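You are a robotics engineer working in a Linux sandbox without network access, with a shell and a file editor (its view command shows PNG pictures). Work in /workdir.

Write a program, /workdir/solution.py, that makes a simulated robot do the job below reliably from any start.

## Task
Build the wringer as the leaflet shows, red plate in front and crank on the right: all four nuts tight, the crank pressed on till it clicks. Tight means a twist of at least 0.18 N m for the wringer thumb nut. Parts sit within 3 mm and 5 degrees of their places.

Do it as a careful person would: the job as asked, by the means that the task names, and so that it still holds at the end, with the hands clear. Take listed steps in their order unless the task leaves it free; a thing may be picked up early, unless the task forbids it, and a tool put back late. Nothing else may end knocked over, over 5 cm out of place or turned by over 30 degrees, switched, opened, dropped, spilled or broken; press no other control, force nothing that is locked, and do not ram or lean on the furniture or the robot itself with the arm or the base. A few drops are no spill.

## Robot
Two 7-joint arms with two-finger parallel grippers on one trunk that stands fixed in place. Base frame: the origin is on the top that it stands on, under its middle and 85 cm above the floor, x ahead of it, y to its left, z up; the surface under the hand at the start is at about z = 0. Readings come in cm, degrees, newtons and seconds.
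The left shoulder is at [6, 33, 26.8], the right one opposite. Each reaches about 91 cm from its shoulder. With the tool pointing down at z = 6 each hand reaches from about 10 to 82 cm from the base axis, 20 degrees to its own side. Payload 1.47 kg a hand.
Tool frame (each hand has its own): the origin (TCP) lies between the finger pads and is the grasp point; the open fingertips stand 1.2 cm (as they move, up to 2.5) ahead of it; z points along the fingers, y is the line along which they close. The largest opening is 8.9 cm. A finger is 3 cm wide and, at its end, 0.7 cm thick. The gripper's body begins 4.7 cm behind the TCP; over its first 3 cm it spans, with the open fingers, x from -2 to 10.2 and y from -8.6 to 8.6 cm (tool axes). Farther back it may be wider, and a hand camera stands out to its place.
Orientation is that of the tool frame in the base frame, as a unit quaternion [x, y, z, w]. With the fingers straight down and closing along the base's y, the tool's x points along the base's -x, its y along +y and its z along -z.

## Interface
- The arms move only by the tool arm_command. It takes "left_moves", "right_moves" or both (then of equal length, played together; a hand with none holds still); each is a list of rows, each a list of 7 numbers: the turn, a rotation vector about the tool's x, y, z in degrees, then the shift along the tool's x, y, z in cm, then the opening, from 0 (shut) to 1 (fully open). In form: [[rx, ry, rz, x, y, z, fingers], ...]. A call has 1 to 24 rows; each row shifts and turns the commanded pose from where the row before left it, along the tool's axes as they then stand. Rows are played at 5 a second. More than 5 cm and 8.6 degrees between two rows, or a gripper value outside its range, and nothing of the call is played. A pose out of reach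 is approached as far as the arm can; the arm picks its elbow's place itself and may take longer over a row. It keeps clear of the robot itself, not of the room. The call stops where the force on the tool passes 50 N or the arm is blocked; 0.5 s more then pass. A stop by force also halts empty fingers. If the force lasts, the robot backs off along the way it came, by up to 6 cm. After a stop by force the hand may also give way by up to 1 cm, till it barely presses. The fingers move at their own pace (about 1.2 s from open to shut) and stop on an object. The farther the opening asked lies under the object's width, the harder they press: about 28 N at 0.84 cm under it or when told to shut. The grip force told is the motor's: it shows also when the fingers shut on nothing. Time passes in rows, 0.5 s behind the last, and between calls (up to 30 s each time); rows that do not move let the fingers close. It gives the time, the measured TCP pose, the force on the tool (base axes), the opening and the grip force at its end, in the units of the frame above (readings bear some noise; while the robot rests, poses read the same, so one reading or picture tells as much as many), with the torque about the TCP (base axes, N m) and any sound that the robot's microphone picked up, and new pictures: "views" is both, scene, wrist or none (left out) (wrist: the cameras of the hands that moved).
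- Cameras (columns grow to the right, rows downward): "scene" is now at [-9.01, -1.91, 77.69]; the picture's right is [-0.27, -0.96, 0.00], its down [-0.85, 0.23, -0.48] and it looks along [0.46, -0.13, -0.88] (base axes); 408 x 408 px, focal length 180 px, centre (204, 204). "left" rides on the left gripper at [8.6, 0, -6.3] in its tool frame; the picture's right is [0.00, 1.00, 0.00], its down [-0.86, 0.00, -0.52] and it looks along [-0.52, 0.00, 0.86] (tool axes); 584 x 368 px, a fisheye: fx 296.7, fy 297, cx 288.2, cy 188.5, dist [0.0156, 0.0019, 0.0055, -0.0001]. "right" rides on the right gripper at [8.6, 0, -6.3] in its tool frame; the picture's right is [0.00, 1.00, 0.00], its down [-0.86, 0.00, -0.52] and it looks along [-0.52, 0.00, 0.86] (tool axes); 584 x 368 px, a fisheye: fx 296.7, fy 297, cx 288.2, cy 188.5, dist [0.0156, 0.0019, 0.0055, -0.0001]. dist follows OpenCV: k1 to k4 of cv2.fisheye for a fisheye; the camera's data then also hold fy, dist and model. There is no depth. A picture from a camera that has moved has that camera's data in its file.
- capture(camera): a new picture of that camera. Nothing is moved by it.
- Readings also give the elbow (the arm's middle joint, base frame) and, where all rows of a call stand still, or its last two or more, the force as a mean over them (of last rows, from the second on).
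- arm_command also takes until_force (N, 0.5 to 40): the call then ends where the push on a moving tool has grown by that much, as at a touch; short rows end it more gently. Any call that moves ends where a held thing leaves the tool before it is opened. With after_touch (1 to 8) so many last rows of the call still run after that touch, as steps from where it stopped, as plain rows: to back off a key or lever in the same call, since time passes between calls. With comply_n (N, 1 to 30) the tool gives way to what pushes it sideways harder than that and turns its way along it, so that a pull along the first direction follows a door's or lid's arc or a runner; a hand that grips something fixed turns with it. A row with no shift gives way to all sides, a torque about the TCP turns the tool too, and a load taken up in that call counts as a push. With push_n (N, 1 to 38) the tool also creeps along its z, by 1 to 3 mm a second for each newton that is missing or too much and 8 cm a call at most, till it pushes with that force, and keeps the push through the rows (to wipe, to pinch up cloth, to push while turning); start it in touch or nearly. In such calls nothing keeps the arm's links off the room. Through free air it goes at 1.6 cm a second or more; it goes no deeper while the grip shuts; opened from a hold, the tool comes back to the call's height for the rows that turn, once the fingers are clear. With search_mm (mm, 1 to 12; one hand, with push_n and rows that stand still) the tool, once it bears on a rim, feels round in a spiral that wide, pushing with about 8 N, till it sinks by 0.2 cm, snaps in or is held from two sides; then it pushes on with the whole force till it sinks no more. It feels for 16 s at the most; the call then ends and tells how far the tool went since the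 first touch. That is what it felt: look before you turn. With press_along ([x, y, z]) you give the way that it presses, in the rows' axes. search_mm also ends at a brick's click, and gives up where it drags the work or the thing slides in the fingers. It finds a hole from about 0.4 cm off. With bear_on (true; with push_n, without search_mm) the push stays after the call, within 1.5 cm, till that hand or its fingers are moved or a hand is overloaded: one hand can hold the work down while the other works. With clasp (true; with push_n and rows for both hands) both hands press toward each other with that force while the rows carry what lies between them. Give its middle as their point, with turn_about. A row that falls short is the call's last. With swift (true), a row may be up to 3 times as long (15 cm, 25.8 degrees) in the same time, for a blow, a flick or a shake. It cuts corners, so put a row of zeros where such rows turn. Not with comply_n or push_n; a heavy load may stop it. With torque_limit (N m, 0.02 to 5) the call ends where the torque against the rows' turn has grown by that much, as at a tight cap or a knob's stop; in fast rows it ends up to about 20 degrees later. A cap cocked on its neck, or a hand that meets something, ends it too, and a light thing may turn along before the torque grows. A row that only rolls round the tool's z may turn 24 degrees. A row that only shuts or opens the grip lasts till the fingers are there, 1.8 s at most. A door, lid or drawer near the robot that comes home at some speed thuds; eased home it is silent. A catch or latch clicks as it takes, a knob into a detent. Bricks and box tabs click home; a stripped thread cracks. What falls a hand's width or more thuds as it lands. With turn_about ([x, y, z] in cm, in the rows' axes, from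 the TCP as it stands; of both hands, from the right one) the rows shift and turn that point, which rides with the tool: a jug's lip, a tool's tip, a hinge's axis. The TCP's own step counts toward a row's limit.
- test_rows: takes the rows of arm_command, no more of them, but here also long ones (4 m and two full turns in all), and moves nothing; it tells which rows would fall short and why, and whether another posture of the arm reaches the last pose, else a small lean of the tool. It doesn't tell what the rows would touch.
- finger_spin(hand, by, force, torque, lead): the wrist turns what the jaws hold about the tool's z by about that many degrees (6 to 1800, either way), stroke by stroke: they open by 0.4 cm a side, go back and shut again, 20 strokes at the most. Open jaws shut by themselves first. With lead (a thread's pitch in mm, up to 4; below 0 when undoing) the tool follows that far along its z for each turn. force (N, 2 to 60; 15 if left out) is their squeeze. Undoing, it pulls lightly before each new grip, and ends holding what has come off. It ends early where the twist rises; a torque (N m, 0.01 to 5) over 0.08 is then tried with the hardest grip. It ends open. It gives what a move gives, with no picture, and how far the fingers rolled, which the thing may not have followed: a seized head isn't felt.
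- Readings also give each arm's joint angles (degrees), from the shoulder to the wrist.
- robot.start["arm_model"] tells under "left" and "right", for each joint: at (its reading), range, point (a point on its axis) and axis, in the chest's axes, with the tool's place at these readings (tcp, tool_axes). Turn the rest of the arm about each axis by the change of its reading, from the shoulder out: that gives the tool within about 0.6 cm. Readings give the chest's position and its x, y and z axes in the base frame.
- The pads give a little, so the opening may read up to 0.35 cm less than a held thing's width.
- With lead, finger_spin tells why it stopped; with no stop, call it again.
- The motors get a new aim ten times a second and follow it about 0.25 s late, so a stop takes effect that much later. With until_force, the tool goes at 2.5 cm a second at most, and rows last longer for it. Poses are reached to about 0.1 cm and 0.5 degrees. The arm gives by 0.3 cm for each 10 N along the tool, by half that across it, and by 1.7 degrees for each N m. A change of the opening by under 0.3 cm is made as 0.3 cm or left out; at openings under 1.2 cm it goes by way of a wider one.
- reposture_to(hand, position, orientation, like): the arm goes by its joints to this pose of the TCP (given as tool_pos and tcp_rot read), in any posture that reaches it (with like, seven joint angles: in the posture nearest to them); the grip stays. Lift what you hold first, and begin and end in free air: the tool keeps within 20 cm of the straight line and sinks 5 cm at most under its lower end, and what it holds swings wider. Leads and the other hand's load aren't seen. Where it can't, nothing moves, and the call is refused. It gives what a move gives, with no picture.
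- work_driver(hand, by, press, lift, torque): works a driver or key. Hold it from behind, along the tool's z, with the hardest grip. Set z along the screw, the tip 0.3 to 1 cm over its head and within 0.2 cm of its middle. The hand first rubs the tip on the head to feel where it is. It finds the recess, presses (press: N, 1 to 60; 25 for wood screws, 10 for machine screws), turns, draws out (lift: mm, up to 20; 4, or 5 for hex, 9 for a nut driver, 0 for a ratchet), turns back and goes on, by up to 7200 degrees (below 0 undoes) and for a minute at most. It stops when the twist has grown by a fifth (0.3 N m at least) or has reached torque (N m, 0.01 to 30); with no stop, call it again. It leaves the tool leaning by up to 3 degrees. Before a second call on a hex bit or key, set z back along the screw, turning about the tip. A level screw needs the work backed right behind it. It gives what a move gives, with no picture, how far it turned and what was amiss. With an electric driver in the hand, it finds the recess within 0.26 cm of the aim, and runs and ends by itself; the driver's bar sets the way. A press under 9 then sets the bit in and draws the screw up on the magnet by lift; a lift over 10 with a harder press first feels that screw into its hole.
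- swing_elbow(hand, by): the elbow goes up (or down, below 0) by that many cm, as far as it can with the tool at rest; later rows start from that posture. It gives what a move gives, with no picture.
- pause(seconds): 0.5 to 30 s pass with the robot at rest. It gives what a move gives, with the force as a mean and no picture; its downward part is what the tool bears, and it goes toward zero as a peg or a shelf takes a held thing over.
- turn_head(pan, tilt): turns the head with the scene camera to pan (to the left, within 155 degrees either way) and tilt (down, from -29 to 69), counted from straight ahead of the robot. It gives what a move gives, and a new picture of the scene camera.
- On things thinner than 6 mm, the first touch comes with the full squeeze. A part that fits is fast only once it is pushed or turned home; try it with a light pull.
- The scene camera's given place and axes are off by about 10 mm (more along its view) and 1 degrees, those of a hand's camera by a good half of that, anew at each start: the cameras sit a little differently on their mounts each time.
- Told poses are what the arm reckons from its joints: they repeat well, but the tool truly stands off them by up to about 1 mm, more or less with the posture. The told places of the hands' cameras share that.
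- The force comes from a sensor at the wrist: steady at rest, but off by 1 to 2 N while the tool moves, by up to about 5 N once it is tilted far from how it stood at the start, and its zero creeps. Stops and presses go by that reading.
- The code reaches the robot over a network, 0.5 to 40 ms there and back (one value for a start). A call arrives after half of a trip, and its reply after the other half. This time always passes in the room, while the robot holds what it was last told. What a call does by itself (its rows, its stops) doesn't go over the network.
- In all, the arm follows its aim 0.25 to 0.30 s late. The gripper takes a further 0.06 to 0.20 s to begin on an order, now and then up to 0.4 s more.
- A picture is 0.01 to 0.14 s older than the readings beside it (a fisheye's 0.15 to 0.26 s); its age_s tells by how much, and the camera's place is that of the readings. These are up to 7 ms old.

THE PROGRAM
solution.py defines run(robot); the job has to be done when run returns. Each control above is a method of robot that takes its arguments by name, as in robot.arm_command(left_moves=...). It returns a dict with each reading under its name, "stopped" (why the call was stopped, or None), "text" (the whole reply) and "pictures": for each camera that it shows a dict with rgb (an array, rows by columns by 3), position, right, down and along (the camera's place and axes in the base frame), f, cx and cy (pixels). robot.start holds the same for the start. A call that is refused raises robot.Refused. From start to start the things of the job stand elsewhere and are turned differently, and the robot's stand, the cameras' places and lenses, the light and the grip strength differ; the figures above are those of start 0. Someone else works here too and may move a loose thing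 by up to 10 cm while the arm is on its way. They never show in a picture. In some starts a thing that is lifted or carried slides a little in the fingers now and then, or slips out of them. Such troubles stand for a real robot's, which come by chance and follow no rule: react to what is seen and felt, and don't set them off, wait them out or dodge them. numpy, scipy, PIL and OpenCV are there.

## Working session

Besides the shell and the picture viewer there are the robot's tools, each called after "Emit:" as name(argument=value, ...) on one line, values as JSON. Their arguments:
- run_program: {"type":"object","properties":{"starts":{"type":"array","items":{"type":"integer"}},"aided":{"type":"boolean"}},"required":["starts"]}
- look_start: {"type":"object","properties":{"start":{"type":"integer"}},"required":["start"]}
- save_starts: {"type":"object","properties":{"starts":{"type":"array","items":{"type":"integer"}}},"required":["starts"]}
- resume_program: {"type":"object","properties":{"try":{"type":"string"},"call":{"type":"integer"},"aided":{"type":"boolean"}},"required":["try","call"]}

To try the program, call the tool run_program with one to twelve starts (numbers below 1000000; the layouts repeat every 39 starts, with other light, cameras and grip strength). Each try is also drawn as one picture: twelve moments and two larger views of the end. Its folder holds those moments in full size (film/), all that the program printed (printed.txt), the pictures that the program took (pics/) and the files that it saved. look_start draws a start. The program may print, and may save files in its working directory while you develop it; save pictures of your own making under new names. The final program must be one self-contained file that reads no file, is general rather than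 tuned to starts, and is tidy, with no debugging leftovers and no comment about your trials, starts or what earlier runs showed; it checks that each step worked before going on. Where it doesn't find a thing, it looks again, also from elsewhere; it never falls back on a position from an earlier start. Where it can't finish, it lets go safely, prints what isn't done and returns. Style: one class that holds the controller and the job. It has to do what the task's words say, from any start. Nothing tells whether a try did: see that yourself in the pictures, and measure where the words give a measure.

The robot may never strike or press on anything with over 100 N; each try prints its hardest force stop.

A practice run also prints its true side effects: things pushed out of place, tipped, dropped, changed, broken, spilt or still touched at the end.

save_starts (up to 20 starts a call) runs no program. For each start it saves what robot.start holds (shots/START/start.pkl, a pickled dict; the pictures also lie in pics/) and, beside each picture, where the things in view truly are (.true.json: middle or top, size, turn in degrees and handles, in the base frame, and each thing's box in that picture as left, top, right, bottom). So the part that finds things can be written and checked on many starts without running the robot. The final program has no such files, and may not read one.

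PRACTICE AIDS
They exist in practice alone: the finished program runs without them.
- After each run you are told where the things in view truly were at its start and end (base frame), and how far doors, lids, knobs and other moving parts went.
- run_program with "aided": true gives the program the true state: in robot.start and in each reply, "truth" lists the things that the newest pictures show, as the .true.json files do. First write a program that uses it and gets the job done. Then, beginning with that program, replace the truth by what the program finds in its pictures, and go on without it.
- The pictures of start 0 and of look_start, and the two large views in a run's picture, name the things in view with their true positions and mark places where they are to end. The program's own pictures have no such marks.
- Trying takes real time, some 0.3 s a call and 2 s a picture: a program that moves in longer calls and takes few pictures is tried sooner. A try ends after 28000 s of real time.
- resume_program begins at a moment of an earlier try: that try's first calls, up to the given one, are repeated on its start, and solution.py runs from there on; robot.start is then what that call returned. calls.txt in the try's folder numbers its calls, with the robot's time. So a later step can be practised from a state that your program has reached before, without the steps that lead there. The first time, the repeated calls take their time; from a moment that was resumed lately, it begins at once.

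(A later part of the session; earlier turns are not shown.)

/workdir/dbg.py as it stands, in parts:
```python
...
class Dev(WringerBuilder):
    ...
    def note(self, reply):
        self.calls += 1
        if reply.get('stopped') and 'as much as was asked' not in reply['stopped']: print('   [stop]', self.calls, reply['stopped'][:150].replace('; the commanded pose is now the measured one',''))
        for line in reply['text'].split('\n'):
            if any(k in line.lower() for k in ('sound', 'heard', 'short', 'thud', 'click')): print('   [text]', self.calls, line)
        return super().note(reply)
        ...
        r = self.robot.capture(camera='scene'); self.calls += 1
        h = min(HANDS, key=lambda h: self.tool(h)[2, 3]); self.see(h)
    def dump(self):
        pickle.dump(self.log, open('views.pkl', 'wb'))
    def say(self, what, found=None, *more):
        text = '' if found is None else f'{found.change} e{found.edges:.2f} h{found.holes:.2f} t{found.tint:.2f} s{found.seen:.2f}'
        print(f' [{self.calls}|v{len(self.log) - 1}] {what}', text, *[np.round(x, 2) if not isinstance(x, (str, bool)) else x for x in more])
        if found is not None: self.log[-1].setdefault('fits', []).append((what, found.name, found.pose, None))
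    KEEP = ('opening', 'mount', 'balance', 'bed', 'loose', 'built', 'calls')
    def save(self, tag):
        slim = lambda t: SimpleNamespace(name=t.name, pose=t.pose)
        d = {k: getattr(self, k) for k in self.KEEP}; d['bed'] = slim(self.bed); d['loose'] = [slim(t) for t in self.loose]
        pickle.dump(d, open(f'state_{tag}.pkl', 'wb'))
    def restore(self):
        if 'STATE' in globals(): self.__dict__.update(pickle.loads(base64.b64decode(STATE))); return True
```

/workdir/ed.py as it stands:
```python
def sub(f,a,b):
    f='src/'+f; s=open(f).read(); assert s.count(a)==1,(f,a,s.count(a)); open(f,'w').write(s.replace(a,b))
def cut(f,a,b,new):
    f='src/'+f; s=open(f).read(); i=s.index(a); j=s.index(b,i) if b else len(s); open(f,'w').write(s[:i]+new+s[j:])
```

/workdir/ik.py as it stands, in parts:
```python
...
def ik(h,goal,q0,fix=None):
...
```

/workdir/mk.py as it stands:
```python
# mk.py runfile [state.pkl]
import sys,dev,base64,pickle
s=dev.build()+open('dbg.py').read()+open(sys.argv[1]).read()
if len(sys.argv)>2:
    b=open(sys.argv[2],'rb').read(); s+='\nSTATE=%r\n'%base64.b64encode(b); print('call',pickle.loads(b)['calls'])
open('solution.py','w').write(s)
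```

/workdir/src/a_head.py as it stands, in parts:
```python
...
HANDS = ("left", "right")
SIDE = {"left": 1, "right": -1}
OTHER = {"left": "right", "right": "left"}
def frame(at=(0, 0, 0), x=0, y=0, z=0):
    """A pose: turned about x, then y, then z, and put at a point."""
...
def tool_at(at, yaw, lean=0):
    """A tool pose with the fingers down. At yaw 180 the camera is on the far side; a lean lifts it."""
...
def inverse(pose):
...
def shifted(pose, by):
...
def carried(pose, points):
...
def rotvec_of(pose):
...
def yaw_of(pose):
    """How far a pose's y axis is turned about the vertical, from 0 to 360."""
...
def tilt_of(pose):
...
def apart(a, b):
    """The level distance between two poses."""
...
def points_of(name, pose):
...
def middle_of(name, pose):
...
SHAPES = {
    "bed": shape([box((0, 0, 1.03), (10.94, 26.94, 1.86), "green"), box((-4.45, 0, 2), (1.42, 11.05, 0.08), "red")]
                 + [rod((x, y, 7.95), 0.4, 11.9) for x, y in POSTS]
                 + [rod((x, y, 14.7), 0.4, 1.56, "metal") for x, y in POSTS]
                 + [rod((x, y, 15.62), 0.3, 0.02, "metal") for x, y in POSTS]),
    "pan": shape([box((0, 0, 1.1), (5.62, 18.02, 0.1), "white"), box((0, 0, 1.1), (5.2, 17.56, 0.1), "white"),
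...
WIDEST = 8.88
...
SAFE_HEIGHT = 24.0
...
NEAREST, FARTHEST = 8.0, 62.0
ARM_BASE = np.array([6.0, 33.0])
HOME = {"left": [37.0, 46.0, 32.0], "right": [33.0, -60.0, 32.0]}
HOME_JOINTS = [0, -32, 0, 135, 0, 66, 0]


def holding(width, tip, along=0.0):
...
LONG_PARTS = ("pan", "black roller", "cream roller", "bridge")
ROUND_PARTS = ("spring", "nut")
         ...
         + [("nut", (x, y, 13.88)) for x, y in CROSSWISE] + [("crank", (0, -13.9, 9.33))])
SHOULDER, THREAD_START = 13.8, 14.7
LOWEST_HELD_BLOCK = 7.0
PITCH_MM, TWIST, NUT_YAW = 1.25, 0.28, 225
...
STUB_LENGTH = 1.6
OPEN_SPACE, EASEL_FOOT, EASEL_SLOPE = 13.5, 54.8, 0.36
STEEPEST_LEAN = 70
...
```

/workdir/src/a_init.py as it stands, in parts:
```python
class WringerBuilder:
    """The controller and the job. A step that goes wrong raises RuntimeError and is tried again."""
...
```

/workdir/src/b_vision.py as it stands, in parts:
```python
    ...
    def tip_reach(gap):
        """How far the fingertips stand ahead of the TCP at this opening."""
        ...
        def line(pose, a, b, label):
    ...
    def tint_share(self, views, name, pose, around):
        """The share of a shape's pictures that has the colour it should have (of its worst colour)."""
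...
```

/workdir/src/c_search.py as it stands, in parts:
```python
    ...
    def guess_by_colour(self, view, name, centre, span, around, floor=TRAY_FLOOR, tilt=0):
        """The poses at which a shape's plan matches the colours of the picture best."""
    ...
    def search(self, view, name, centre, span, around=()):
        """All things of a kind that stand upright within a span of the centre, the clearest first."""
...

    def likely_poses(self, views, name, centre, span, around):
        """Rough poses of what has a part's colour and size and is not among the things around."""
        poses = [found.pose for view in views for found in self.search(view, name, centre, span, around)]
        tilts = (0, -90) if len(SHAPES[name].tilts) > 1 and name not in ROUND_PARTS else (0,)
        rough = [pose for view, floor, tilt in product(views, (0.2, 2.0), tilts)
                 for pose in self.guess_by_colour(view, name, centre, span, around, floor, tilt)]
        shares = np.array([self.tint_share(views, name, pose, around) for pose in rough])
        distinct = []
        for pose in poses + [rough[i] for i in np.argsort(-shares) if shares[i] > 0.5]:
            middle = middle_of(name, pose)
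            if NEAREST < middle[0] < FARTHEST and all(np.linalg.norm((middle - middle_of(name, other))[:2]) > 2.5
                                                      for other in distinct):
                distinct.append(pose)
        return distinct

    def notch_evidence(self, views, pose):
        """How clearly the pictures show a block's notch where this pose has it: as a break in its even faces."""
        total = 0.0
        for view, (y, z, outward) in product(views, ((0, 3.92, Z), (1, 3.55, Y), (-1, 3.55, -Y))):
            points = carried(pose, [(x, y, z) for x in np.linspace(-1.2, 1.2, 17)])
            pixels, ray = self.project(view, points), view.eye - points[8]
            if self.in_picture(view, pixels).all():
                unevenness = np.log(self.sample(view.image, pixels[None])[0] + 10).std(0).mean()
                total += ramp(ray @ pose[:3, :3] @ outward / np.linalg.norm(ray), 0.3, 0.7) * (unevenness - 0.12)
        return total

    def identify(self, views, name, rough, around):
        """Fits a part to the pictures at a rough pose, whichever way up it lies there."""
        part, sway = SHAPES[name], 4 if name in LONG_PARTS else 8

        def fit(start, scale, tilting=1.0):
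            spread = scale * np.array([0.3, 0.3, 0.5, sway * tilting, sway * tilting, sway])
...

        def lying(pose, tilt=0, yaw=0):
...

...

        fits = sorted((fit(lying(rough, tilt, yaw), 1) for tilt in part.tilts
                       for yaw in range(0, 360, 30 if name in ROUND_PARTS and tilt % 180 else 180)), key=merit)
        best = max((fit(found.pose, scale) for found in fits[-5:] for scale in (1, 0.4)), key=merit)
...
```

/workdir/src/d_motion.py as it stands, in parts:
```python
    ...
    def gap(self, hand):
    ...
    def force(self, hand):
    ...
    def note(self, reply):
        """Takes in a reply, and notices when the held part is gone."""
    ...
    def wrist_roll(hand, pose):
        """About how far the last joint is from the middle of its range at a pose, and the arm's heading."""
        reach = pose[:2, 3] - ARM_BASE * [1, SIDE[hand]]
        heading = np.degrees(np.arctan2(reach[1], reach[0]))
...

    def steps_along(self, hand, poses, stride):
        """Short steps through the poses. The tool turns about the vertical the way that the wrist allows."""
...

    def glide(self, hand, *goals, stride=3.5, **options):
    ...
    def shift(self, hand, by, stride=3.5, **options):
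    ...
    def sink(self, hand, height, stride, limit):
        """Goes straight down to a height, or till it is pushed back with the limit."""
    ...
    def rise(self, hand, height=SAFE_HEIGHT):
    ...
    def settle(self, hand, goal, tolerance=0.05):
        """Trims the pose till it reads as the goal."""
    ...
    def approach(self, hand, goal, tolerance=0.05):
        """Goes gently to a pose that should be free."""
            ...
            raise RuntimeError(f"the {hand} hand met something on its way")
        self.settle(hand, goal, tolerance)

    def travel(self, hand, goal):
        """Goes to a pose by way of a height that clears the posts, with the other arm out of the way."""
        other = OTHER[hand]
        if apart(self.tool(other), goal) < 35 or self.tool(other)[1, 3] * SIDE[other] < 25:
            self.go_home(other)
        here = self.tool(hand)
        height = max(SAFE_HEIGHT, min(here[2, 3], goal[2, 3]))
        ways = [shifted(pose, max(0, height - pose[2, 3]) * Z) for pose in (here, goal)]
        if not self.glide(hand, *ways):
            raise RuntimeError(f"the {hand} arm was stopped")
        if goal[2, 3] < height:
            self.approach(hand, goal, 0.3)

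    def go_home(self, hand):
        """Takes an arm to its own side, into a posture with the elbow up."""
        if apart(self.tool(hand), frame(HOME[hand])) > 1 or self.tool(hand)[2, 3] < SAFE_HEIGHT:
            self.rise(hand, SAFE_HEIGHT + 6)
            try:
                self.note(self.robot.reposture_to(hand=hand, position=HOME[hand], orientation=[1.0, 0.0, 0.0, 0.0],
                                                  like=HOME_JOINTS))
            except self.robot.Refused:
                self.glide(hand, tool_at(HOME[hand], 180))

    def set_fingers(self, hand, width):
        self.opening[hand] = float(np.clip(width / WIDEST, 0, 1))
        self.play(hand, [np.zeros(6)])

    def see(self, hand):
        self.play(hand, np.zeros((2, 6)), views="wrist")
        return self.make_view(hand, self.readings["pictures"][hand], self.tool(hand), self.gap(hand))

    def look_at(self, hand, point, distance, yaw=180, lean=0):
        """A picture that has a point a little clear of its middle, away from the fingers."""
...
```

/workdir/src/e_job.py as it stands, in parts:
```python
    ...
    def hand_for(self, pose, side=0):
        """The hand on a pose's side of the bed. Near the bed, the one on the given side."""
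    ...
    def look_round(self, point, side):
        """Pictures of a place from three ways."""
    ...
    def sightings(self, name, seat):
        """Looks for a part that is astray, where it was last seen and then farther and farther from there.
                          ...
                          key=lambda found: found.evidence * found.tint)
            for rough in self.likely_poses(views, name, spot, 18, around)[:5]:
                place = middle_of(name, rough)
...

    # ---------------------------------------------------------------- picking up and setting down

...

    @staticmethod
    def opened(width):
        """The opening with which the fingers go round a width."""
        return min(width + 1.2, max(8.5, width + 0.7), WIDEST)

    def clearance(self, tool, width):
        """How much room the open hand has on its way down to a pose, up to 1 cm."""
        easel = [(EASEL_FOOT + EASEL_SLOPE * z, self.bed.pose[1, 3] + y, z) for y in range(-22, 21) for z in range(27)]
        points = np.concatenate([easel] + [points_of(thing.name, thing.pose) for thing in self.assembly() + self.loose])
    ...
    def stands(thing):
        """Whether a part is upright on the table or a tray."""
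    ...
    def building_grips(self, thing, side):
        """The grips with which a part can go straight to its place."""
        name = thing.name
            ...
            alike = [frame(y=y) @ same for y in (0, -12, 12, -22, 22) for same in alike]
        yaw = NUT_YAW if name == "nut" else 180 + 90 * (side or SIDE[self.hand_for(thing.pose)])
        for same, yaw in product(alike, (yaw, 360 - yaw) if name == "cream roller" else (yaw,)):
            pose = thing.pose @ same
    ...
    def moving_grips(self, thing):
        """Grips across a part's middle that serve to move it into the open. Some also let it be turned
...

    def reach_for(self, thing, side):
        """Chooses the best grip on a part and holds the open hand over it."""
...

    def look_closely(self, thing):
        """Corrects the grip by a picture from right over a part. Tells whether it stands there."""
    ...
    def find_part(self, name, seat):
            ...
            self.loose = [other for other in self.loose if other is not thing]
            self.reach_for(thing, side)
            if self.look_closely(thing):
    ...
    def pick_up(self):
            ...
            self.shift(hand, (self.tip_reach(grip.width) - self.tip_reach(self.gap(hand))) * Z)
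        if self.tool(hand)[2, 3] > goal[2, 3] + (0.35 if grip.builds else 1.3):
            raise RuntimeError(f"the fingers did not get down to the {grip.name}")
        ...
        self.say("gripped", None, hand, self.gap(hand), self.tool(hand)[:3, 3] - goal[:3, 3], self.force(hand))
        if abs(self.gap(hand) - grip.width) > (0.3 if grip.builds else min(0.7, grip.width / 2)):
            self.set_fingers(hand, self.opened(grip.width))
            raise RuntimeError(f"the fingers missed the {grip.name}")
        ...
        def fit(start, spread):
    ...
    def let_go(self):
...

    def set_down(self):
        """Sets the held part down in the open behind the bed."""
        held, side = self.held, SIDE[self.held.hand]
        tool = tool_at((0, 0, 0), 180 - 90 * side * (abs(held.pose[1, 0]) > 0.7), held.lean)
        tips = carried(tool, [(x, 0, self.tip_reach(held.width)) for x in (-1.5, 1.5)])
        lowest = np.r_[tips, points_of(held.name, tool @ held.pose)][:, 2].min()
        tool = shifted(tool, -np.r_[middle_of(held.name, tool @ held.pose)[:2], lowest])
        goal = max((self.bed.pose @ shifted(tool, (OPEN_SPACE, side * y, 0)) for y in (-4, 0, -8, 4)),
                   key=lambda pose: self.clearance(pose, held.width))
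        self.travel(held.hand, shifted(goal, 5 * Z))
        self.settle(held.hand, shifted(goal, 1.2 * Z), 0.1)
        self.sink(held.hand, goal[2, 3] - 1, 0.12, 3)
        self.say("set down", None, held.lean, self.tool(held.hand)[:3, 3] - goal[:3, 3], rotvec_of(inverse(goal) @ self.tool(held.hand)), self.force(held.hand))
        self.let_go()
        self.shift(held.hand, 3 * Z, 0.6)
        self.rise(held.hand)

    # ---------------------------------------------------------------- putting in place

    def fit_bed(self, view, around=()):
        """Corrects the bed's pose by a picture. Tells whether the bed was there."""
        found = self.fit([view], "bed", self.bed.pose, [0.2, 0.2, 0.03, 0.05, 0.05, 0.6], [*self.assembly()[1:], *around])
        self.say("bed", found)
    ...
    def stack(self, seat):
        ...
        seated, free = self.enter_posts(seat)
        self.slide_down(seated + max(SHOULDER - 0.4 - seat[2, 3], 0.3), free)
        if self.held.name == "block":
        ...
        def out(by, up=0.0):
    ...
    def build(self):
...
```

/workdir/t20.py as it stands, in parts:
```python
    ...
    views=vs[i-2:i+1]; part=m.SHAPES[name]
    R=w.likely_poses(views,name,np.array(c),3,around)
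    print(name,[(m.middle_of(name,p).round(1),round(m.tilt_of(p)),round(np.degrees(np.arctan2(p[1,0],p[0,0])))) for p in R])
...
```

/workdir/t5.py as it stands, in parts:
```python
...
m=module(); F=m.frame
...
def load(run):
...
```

```bash
cd /workdir && python - <<'E'
from ed import *
sub('a_head.py','ARM_BASE = np.array([6.0, 33.0])\n','SHOULDERS = {"left": np.array([6.0, 33.0, 26.8]), "right": np.array([6.0, -33.0, 26.8])}\nWRIST, REACH = np.array([0, 0, -24.7]), (21.0, 68.0)\n')
sub('a_head.py','HOME_JOINTS = [0, -32, 0, 135, 0, 66, 0]\n','HOME_JOINTS = [0, -32, 0, 135, 0, 66, 0]\nLEANING_JOINTS = [5, 10, 0, 115, 80, 60, -130]\n')
sub('a_head.py','SHOULDER, THREAD_START','POST_STEP, THREAD_START')
sub('e_job.py','max(SHOULDER - 0.4','max(POST_STEP - 0.4')
sub('d_motion.py','reach = pose[:2, 3] - ARM_BASE * [1, SIDE[hand]]','reach = pose[:3, 3] - SHOULDERS[hand]')
sub('d_motion.py','    def steps_along(self','''    @staticmethod
    def strain(hand, pose):
        """By how much the wrist would be too near to the shoulder or too far from it, at a pose or over it."""
        wrists = [carried(shifted(pose, lift * Z), WRIST) for lift in (0, max(0, SAFE_HEIGHT - pose[2, 3]))]
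        away = np.linalg.norm(wrists - SHOULDERS[hand], axis=1)
        return max(0, REACH[0] - away.min(), away.max() - REACH[1])

    def steps_along(self''')
sub('d_motion.py','''        self.settle(hand, goal, tolerance)

''','''        self.settle(hand, goal, tolerance)
        error = inverse(self.tool(hand)) @ goal
        if np.linalg.norm(error[:3, 3]) > 1 or np.linalg.norm(rotvec_of(error)) > 4:
            raise RuntimeError(f"the {hand} hand could not reach its goal")

''')
cut('d_motion.py','    def travel(self','    def set_fingers','''    def travel(self, hand, goal):
        """Goes to a pose by way of a height that clears the posts, with the other arm out of the way.
        An arm with a twisted wrist goes home first."""
        other, joints = OTHER[hand], self.readings[f"{hand}_joint angles"]
        if apart(self.tool(other), goal) < 35 or self.tool(other)[1, 3] * SIDE[other] < 25:
            self.go_home(other)
        if abs(joints[4]) > 55 or joints[5] < 15:
            self.go_home(hand)
        here = self.tool(hand)
        height = max(SAFE_HEIGHT, min(here[2, 3], goal[2, 3]))
        ways = [shifted(pose, max(0, height - pose[2, 3]) * Z) for pose in (here, goal)]
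        if not self.glide(hand, *ways):
            raise RuntimeError(f"the {hand} arm was stopped")
        if goal[2, 3] < height:
            self.approach(hand, goal, 0.3)

    def reposture(self, hand, goal, joints):
        """Goes through free air to a pose, into the posture that is nearest to the joint angles."""
        try:
            self.note(self.robot.reposture_to(hand=hand, position=goal[:3, 3].tolist(), like=joints,
                                              orientation=Rotation.from_matrix(goal[:3, :3]).as_quat().tolist()))
        except self.robot.Refused:
            self.say("refused", None, hand, goal[:3, 3])
            self.glide(hand, goal)

    def go_home(self, hand):
        """Takes an arm to its own side, into a posture with the elbow up."""
        if apart(self.tool(hand), frame(HOME[hand])) > 1 or self.tool(hand)[2, 3] < SAFE_HEIGHT:
            self.rise(hand, SAFE_HEIGHT + 6)
            self.reposture(hand, tool_at(HOME[hand], 180), HOME_JOINTS)

''')
cut('c_search.py','    def likely_poses(self','    def notch_evidence','''    def likely_poses(self, views, name, centre, span, around):
        """For each thing that has a part's colour and size and is not among those around, a few rough poses."""
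        poses = [found.pose for view in views for found in self.search(view, name, centre, span, around)]
        tilts = (0, -90) if len(SHAPES[name].tilts) > 1 and name not in ROUND_PARTS else (0,)
        rough = [pose for view, floor, tilt in product(views, (0.2, 2.0), tilts)
                 for pose in self.guess_by_colour(view, name, centre, span, around, floor, tilt)]
        shares = np.array([self.tint_share(views, name, pose, around) for pose in rough])
        groups = []
        for pose in poses + [rough[i] for i in np.argsort(-shares) if shares[i] > 0.5]:
            middle = middle_of(name, pose)
            group = next((g for g in groups if np.linalg.norm((middle - middle_of(name, g[0]))[:2]) < 2.5), None)
            if not group:
                groups += [[pose]] * bool(NEAREST < middle[0] < FARTHEST)
            elif len(group) < 5 and all(np.linalg.norm(middle - middle_of(name, other)) > 0.35 for other in group):
                group.append(pose)
        return groups

''')
sub('c_search.py','def identify(self, views, name, rough, around):\n        """Fits a part to the pictures at a rough pose,','def identify(self, views, name, rough_poses, around):\n        """Fits a part to the pictures at its rough poses,')
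sub('c_search.py','''fit(lying(rough, tilt, yaw), 1) for tilt in part.tilts
''','''fit(lying(rough, tilt, yaw), 1) for rough, tilt in product(rough_poses, part.tilts)
''')
cut('e_job.py','            for rough in self.likely_poses(views, name, spot','    # ---------------------------------------------------------------- picking','''            for group in self.likely_poses(views, name, spot, 18, around)[:5]:
                place = middle_of(name, group[0])
                if all(np.linalg.norm(place - other) > 3 for other in checked):
                    checked.append(place)
                    closer = views if np.linalg.norm((place - spot)[:2]) < 3 else self.look_round(place, side)
                    for rough_poses in self.likely_poses(closer, name, place, 3, around)[:2]:
                        yield self.identify(closer, name, rough_poses, around)

    def hunt(self, name, seat):
        """The first clear sighting of a part that is astray, or else the best fair one."""
        fair = []
        for found in self.sightings(name, seat):
            self.say("sighted", found, found.evidence, middle_of(name, found.pose), tilt_of(found.pose))
            if found.tint > 0.45 and found.seen > 0.25 and points_of(name, found.pose)[:, 2].min() > -0.7:
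                if found.edges > (0.5 if found.tint > 0.85 else 0.6):
                    return found
                fair += [found] * bool(found.edges > 0.45)
        if not fair:
            raise RuntimeError(f"the {name} was not found")
        return max(fair, key=lambda found: found.evidence)

''')
sub('e_job.py','''        yaw = NUT_YAW if name == "nut" else 180 + 90 * (side or SIDE[self.hand_for(thing.pose)])
''','''        yaw = NUT_YAW if name == "nut" else 180 + 90 * side
''')
sub('e_job.py','"""The grips with which a part can go straight to its place."""','"""The grips with which a part can go straight to its place, from a side of the bed."""')
cut('e_job.py','    def reach_for(self','    def look_closely','''    def grip_cost(self, thing, seat, hand, grip):
        roll, room = abs(self.wrist_roll(hand, grip.tool)[0]), self.clearance(grip.tool, grip.width)
        strain = self.strain(hand, grip.tool)
        if grip.builds:
            strain += self.strain(hand, self.bed.pose @ seat @ inverse(grip.pose) @ grip.tool)
        failures = sum(apart(grip.tool, tool) < 2 and grip.tool[:3, 0] @ tool[:3, 0] > 0.95 for tool in self.failed_grips)
        return (grip.detour + 4 * (hand != self.hand_for(thing.pose, np.sign(seat[1, 3]))) + 5 * failures
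                + roll / 90 + 100 * (roll > 165) + 4 * strain - 4 * room - 30 * min(room, 0))

    def reach_for(self, thing, seat):
        """Chooses the best hand and grip for a part and holds the open hand over it."""
        choices = [(hand, grip) for hand in HANDS for grip in self.moving_grips(thing)]
        if self.stands(thing):
            choices += [(hand, grip) for hand in HANDS
                        for grip in self.building_grips(thing, np.sign(seat[1, 3]) or SIDE[hand])]
        if not choices:
            raise RuntimeError(f"the {thing.name} cannot be gripped as it lies")
        hand, grip = min(choices, key=lambda choice: self.grip_cost(thing, seat, *choice))
        grip.name, grip.hand = thing.name, hand
        self.grip, self.last_seen, self.opening[hand] = grip, thing.pose, self.opened(grip.width) / WIDEST
        self.say("grip", None, hand, grip.builds, grip.width, grip.lean, grip.tool[:3, 3], yaw_of(grip.tool), tilt_of(grip.tool), self.clearance(grip.tool, grip.width))
        self.travel(hand, shifted(grip.tool, (14 if thing.name in LONG_PARTS else 7) * Z))

''')
s=open('src/e_job.py').read().replace('self.reach_for(thing, side)','self.reach_for(thing, seat)'); open('src/e_job.py','w').write(s)
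sub('e_job.py','''(0.35 if grip.builds else 1.3):''','''(1.3 if not grip.builds else 0.8 if grip.name == "spring" else 0.35):''')
sub('e_job.py','''        if abs(self.gap(hand) - grip.width) > (0.3 if grip.builds else min(0.7, grip.width / 2)):
''','''        if abs(self.gap(hand) - grip.width) > (0.3 if grip.builds else 0.7 if grip.width > 5 else grip.width / 2):
''')
cut('e_job.py','    def set_down(self','    # ---------------------------------------------------------------- putting','''    def set_down(self):
        """Sets the held part down in the open behind the bed."""
        held, hand, side = self.held, self.held.hand, SIDE[self.held.hand]
        tool = tool_at((0, 0, 0), 180 - 90 * side * (abs(held.pose[1, 0]) > 0.7), held.lean)
        tips = carried(tool, [(x, 0, self.tip_reach(held.width)) for x in (-1.5, 1.5)])
        lowest = np.r_[tips, points_of(held.name, tool @ held.pose)][:, 2].min()
        tool = shifted(tool, -np.r_[middle_of(held.name, tool @ held.pose)[:2], lowest])
        goal = max((self.bed.pose @ shifted(tool, (x, side * y, 0)) for x, y in product(OPEN_SPACE, (-4, 0, -8, 4))),
                   key=lambda pose: self.clearance(pose, held.width) - self.strain(hand, pose) / 10)
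        above = shifted(goal, (SAFE_HEIGHT + 4 - goal[2, 3]) * Z)
        self.travel(hand, above @ frame(y=-held.lean))
        self.reposture(hand, above, LEANING_JOINTS if held.lean > 30 else HOME_JOINTS)
        self.say("above", None, self.readings[f"{hand}_joint angles"], self.clearance(goal, held.width), goal[:3, 3])
        self.glide(hand, shifted(goal, 1.2 * Z), stride=0.5, until_force=7)
        self.settle(hand, shifted(goal, 1.2 * Z), 0.1)
        self.sink(hand, goal[2, 3] - 1, 0.12, 3)
        self.say("set down", None, held.lean, self.tool(hand)[:3, 3] - goal[:3, 3], self.force(hand), self.readings[f"{hand}_joint angles"])
        self.let_go()
        self.shift(hand, 3 * Z, 0.6)
        self.rise(hand)

''')
sub('a_head.py','OPEN_SPACE, EASEL_FOOT, EASEL_SLOPE = 13.5, 54.8, 0.36','OPEN_SPACE, EASEL_FOOT, EASEL_SLOPE = (13.5, 12.0, 10.5), 54.8, 0.36')
E
python t16.py | cut -c1-200
python - <<'E'
from ik import *
np.set_printoptions(precision=0,suppress=True)
for h,side in (('left',1),('right',-1)):
  for by,yaw,y in ((-8,0,-4),(-19,-10,-4),(-19,10,-8),(-8,10,4),(-8,-10,-4)):
    for lean in (35,70):
      q=np.array(m.LEANING_JOINTS,float); out=[]
      for z in (28,15,2.3):
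        goal=F((32,by,0),z=yaw)@m.tool_at((13.5,side*y,z),180-90*side,lean); q,e=ik(h,goal,q); out.append(f'{q} {e:.1f}')
      print(h,by,yaw,y,lean,out[0],out[2],f'{m.WringerBuilder.strain(h,goal):.1f}')
E
```

```text
018_start40 6s []
018_start42 6s []
018_start43 5s ['black roller:MISSING']
018_start44 6s []
018_start45 5s []
018_start47 5s []
018_start48 5s []
018_start49 5s ['spring1.0:l b0 c1.0 r-7 t0']
018_start50 6s ['nut1.0:l b0 c1.0 r-1 t0']
019_start1 6s []
019_start11 6s ['nut1.0:l b0 c1.0 r-1 t0']
019_start13 5s ['nut1.0:l b0 c1.0 r-1 t0']
019_start15 6s []
019_start3 5s []
019_start30 5s ['nut1.0:l b0 c1.0 r-28 t0']
019_start46 4s ['black roller:MISSING']
019_start7 5s []
019_start9 5s []
left -8 0 -4 35 [ 32.   8.  10. 109.  35.  44. -70.] 0.0 [  26.   36.   22.  114.   58.   15. -103.] 0.0 0.0
left -8 0 -4 70 [  21.    7.   15.  121.   94.   49. -123.] 0.0 [  22.   42.   12.  115.  110.   52. -159.] 0.0 0.0
left -19 -10 -4 35 [ 53.  28.  -5.  80.  36.  53. -68.] 0.0 [ 49.  49.   5.  88.  51.  29. -91.] 0.0 0.0
left -19 -10 -4 70 [  32.   26.   16.   97.   85.   45. -115.] 0.0 [  32.   55.   16.   91.   98.   45. -146.] 0.0 0.0
left -19 10 -8 35 [ 60.  25. -11.  88.  33.  40. -49.] 0.0 [ 49.  48.   7.  93.  51.  13. -75.] 0.0 0.0
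left -19 10 -8 70 [  36.   22.   18.  102.  106.   24. -125.] 0.0 [  38.   50.   11.   97.  132.   39. -161.] 0.0 0.0
left -8 10 4 35 [ 11.  -8.  22. 126.  42.  43. -73.] 0.0 [  12.   27.   30.  128.   81.   11. -122.] 0.0 0.0
left -8 10 4 70 [  16.   -9.   11.  138.   98.   51. -126.] 0.0 [  16.   33.    8.  133.  117.   59. -168.] 0.0 0.0
left -8 -10 -4 35 [ 36.  12.   7. 102.  36.  51. -77.] 0.0 [  32.   37.   16.  109.   54.   24. -105.] 0.0 0.0
left -8 -10 -4 70 [  21.   13.   14.  114.   85.   56. -121.] 0.0 [  23.   45.   13.  108.   97.   54. -153.] 0.0 0.0
right -8 0 -4 35 [  9.  -8.  15. 125.  42.  56. -89.] 0.0 [  10.   23.   20.  131.   69.   25. -126.] 0.0 0.0
right -8 0 -4 70 [   9.   -5.    3.  134.   82.   68. -126.] 0.0 [   9.   34.    4.  129.   95.   65. -162.] 0.0 0.0
right -19 -10 -4 35 [ -4. -18.   9. 133.  42.  62. -95.] 0.0 [  -1.   15.   13.  141.   72.   30. -135.] 0.0 0.0
right -19 -10 -4 70 [  -1.  -12.   -7.  141.   74.   75. -127.] 0.0 [  -2.   31.   -5.  136.   89.   72. -166.] 0.0 0.0
right -19 10 -8 35 [   6.  -10.   10.  125.   40.   67. -101.] 0.0 [   8.   20.   14.  135.   60.   34. -132.] 0.0 0.0
right -19 10 -8 70 [   4.   -2.   -1.  131.   70.   83. -129.] 0.0 [   5.   35.    0.  127.   79.   72. -161.] 0.0 0.0
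right -8 10 4 35 [   7.   -7.    8.  122.   39.   68. -102.] 0.0 [   8.   22.   12.  131.   58.   36. -131.] 0.0 0.0
right -8 10 4 70 [   3.    2.   -1.  126.   69.   84. -128.] 0.0 [   3.   37.    0.  123.   77.   73. -159.] 0.0 0.0
right -8 -10 -4 35 [  4. -13.  17. 130.  44.  51. -83.] 0.0 [   7.   21.   23.  134.   79.   20. -128.] 0.0 0.0
right -8 -10 -4 70 [   9.  -11.    3.  141.   88.   61. -125.] 0.0 [   8.   31.    2.  135.  105.   65. -166.] 0.0 0.0
```

```bash
cd /workdir && python - <<'E'
from t5 import *
for run in ('018_start49','018_start50','019_start11','019_start13','019_start30'):
    st=pickle.load(open(f'runs/{run}/state_0.pkl','rb'))
    print(run,[(t.name,t.pose[:3,3].round(1),round(np.linalg.norm(t.pose[:2,3]-[6,33]),1)) for t in st['loose'] if np.linalg.norm(t.pose[:2,3]-[6,33])<21])
E
grep -c "out of reach" runs/018_*/log.txt; grep -h "out of reach" runs/018_start{49,50}/log.txt | cut -c1-200| head -5
python - <<'E'
import json,glob,numpy as np,collections
out=[]
for f in sorted(glob.glob('/workdir/shots/*/pics/*_scene.true.json')+glob.glob('/workdir/shots/*/pics/*_left.true.json')):
    d=json.load(open(f)); d=d if isinstance(d,list) else d.get('things',d)
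    for t in d:
        p=t.get('middle') or t.get('top')
        if p is None: continue
        for s in (33,-33):
            r=np.hypot(p[0]-6,p[1]-s)
            if r<19.5 and 'tray' not in t['name']: out.append((round(r,1),f.split('/')[3],t['name'],p))
print(sorted(out)[:14])
E
```

```text
018_start49 [('spring', array([23.8, 35.3,  0. ]), np.float64(18.0)), ('nut', array([25. , 28.4,  0.4]), np.float64(19.5))]
018_start50 [('nut', array([25. , 27.7,  0.4]), np.float64(19.7)), ('nut', array([25.1, 33.4,  0.4]), np.float64(19.1))]
019_start11 [('nut', array([25. , 33.4,  0.4]), np.float64(19.0)), ('nut', array([25. , 27.7,  0.4]), np.float64(19.7))]
019_start13 [('nut', array([25. , 27.7,  0.4]), np.float64(19.7)), ('nut', array([25.1, 33.5,  0.4]), np.float64(19.1))]
019_start30 [('nut', array([24.9, 27.7,  0.4]), np.float64(19.7)), ('nut', array([23.6, 32.5,  0.4]), np.float64(17.6))]
runs/018_start40/log.txt:0
runs/018_start42/log.txt:0
runs/018_start43/log.txt:0
runs/018_start44/log.txt:0
runs/018_start45/log.txt:0
runs/018_start46/log.txt:0
runs/018_start47/log.txt:0
runs/018_start48/log.txt:0
runs/018_start49/log.txt:0
runs/018_start50/log.txt:0
[]
```

```bash
cd /workdir && python - <<'E'
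from ed import *
sub('a_head.py','(21.0, 68.0)','(17.5, 68.0)')
s=open('dbg.py').read()
s=s.replace('''            if any(k in line.lower() for k in ('sound', 'heard', 'short', 'thud', 'click')): print('   [text]', self.calls, line)''','''            if any(k in line.lower() for k in ('sound', 'heard', 'short', 'thud', 'click')): print('   [text]', self.calls, line[:200])''')
s=s.replace("    def save(self, tag):","    def save(self, tag):\n        if self.held: return")
s=s.replace("KEEP = ('opening', 'mount', 'balance', 'bed', 'loose', 'built', 'calls')","KEEP = ('opening', 'mount', 'balance', 'bed', 'loose', 'built', 'calls', 'last_seen')")
open('dbg.py','w').write(s)
E
cat > x6.py <<'E'
import sys, traceback
class Job(Dev):
    pending = False; resumed = False
    def install(self, name, seat):
        k = len(self.built); self.save(k); print(f'== {k} {name} {seat[:3, 3]} call {self.calls} t {self.readings["time"]} real {time.time() - self.t0:.0f}')
        self.pending = not self.resumed and self.rng.random() < P.get(name, P0); self.rounds = 0; dropping = self.pending
        self.resume_at = self.last_seen if self.resumed == 'drop' else None
        try: super().install(name, seat)
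        finally:
            if dropping: self.results.append(f'{name[:3]}{self.rounds}' + '!' * (len(self.built) == k))
            self.dump()
    def advance(self, name, seat):
        if self.resume_at is not None: self.last_seen, self.resume_at, self.resumed = self.resume_at, None, True
        self.rounds += 1; return super().advance(name, seat)
    def travel(self, hand, goal):
        if not (self.pending and self.held and self.grip.builds): return super().travel(hand, goal)
        self.pending = False; self.go_home(OTHER[hand]); name = self.held.name
        here = self.tool(hand); height = max(SAFE_HEIGHT, min(here[2, 3], goal[2, 3]))
        steps = self.steps_along(hand, [here] + [shifted(p, max(0, height - p[2, 3]) * Z) for p in (here, goal)], 3.5)
        k = self.rng.integers(2, len(steps) + 1); wide = min(1.0, (self.held.width + 1.5) / WIDEST); held, self.held = self.held, None
        rows = [[*map(float, s), self.opening[hand] if i < k - 1 else wide] for i, s in enumerate((steps + [np.zeros(6)] * 3)[:k + 2])]
        for first in range(0, len(rows), 24): self.note(self.robot.arm_command(**{f'{hand}_moves': rows[first:first + 24]}))
        self.set_fingers(hand, 0); self.last_seen = self.tool(hand) @ held.pose
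        print('dropped', name, k, len(steps), self.last_seen[:3, 3], 'call', self.calls); self.save(f'drop{len(self.built)}')
        raise RuntimeError('test drop')
def run(robot):
    out = sys.stdout; sys.stdout = open('log.txt', 'w', buffering=1)
    w = Job(robot); w.t0 = time.time(); w.results = []
    if w.restore(): w.resumed = RESUME
    w.rng = np.random.default_rng(int(abs(w.readings['left_tool_pos'][0]) * 1000) + SEED)
    try:
        w.build()
    except Exception:
        print(traceback.format_exc())
    finally:
        w.dump(); sys.stdout.close(); sys.stdout = out
        print('built', len(w.built), 'real', round(time.time() - w.t0), w.results, [l.strip()[:70] for l in open('log.txt') if l.startswith(('Not fin', 'Trace'))][:6])
SEED = 0; P0 = 0.3; P = {'crank': 0.7, 'nut': 0.35}; RESUME = 'drop'
E
python t16.py | grep -v '\[\]'; python mk.py x6.py && python -c "import solution"; sed -i 's/w.likely_poses(views,name,np.array(c),3,around)/w.likely_poses(views,name,np.array(c),3,around)/' t20.py
cat > t21.py <<'E'
from t5 import *
for run,cases in (('020_start1',(('nut',179,(46.3,-16.3,1)),('block',38,(18.4,-26.6,1)),('block',78,(18.4,-26.6,1)))),('020_start11',(('spring',66,(45.3,.8,1)),('spring',213,(45.3,.8,1))))):
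  w,vs,L=load(run); st=pickle.load(open(f'runs/{run}/state_0.pkl','rb')); around=[st['bed']]
  for name,i,c in cases:
    views=vs[i-2:i+1]; t0=time.time()
    for g in w.likely_poses(views,name,np.array(c),3,around)[:2]:
        f=w.identify(views,name,g,around); print(name,len(g),round(f.edges,2),round(float(f.tint),2),f.evidence,m.middle_of(name,f.pose),m.tilt_of(f.pose),time.time()-t0)
E
python t21.py
```

```text
018_start43 4s ['black roller:MISSING']
019_start46 4s ['black roller:MISSING']
nut 4 0.77 0.98 83.721924 [ 45.919 -16.391   1.274] 90.39377962478333 8.949488162994385
block 5 0.74 1.0 147.72511 [ 18.401 -26.72    0.963] 88.96297949617889 4.193688631057739
block 5 0.77 1.0 149.8988 [ 18.391 -26.743   0.938] 88.2413188288666 3.9046339988708496
spring 2 0.58 0.9 28.830223 [45.266  0.935  0.712] 82.20239141788375 2.5607190132141113
spring 2 0.6 0.91 27.122328 [45.372  0.882  0.63 ] 86.01983472409894 2.557757616043091
```

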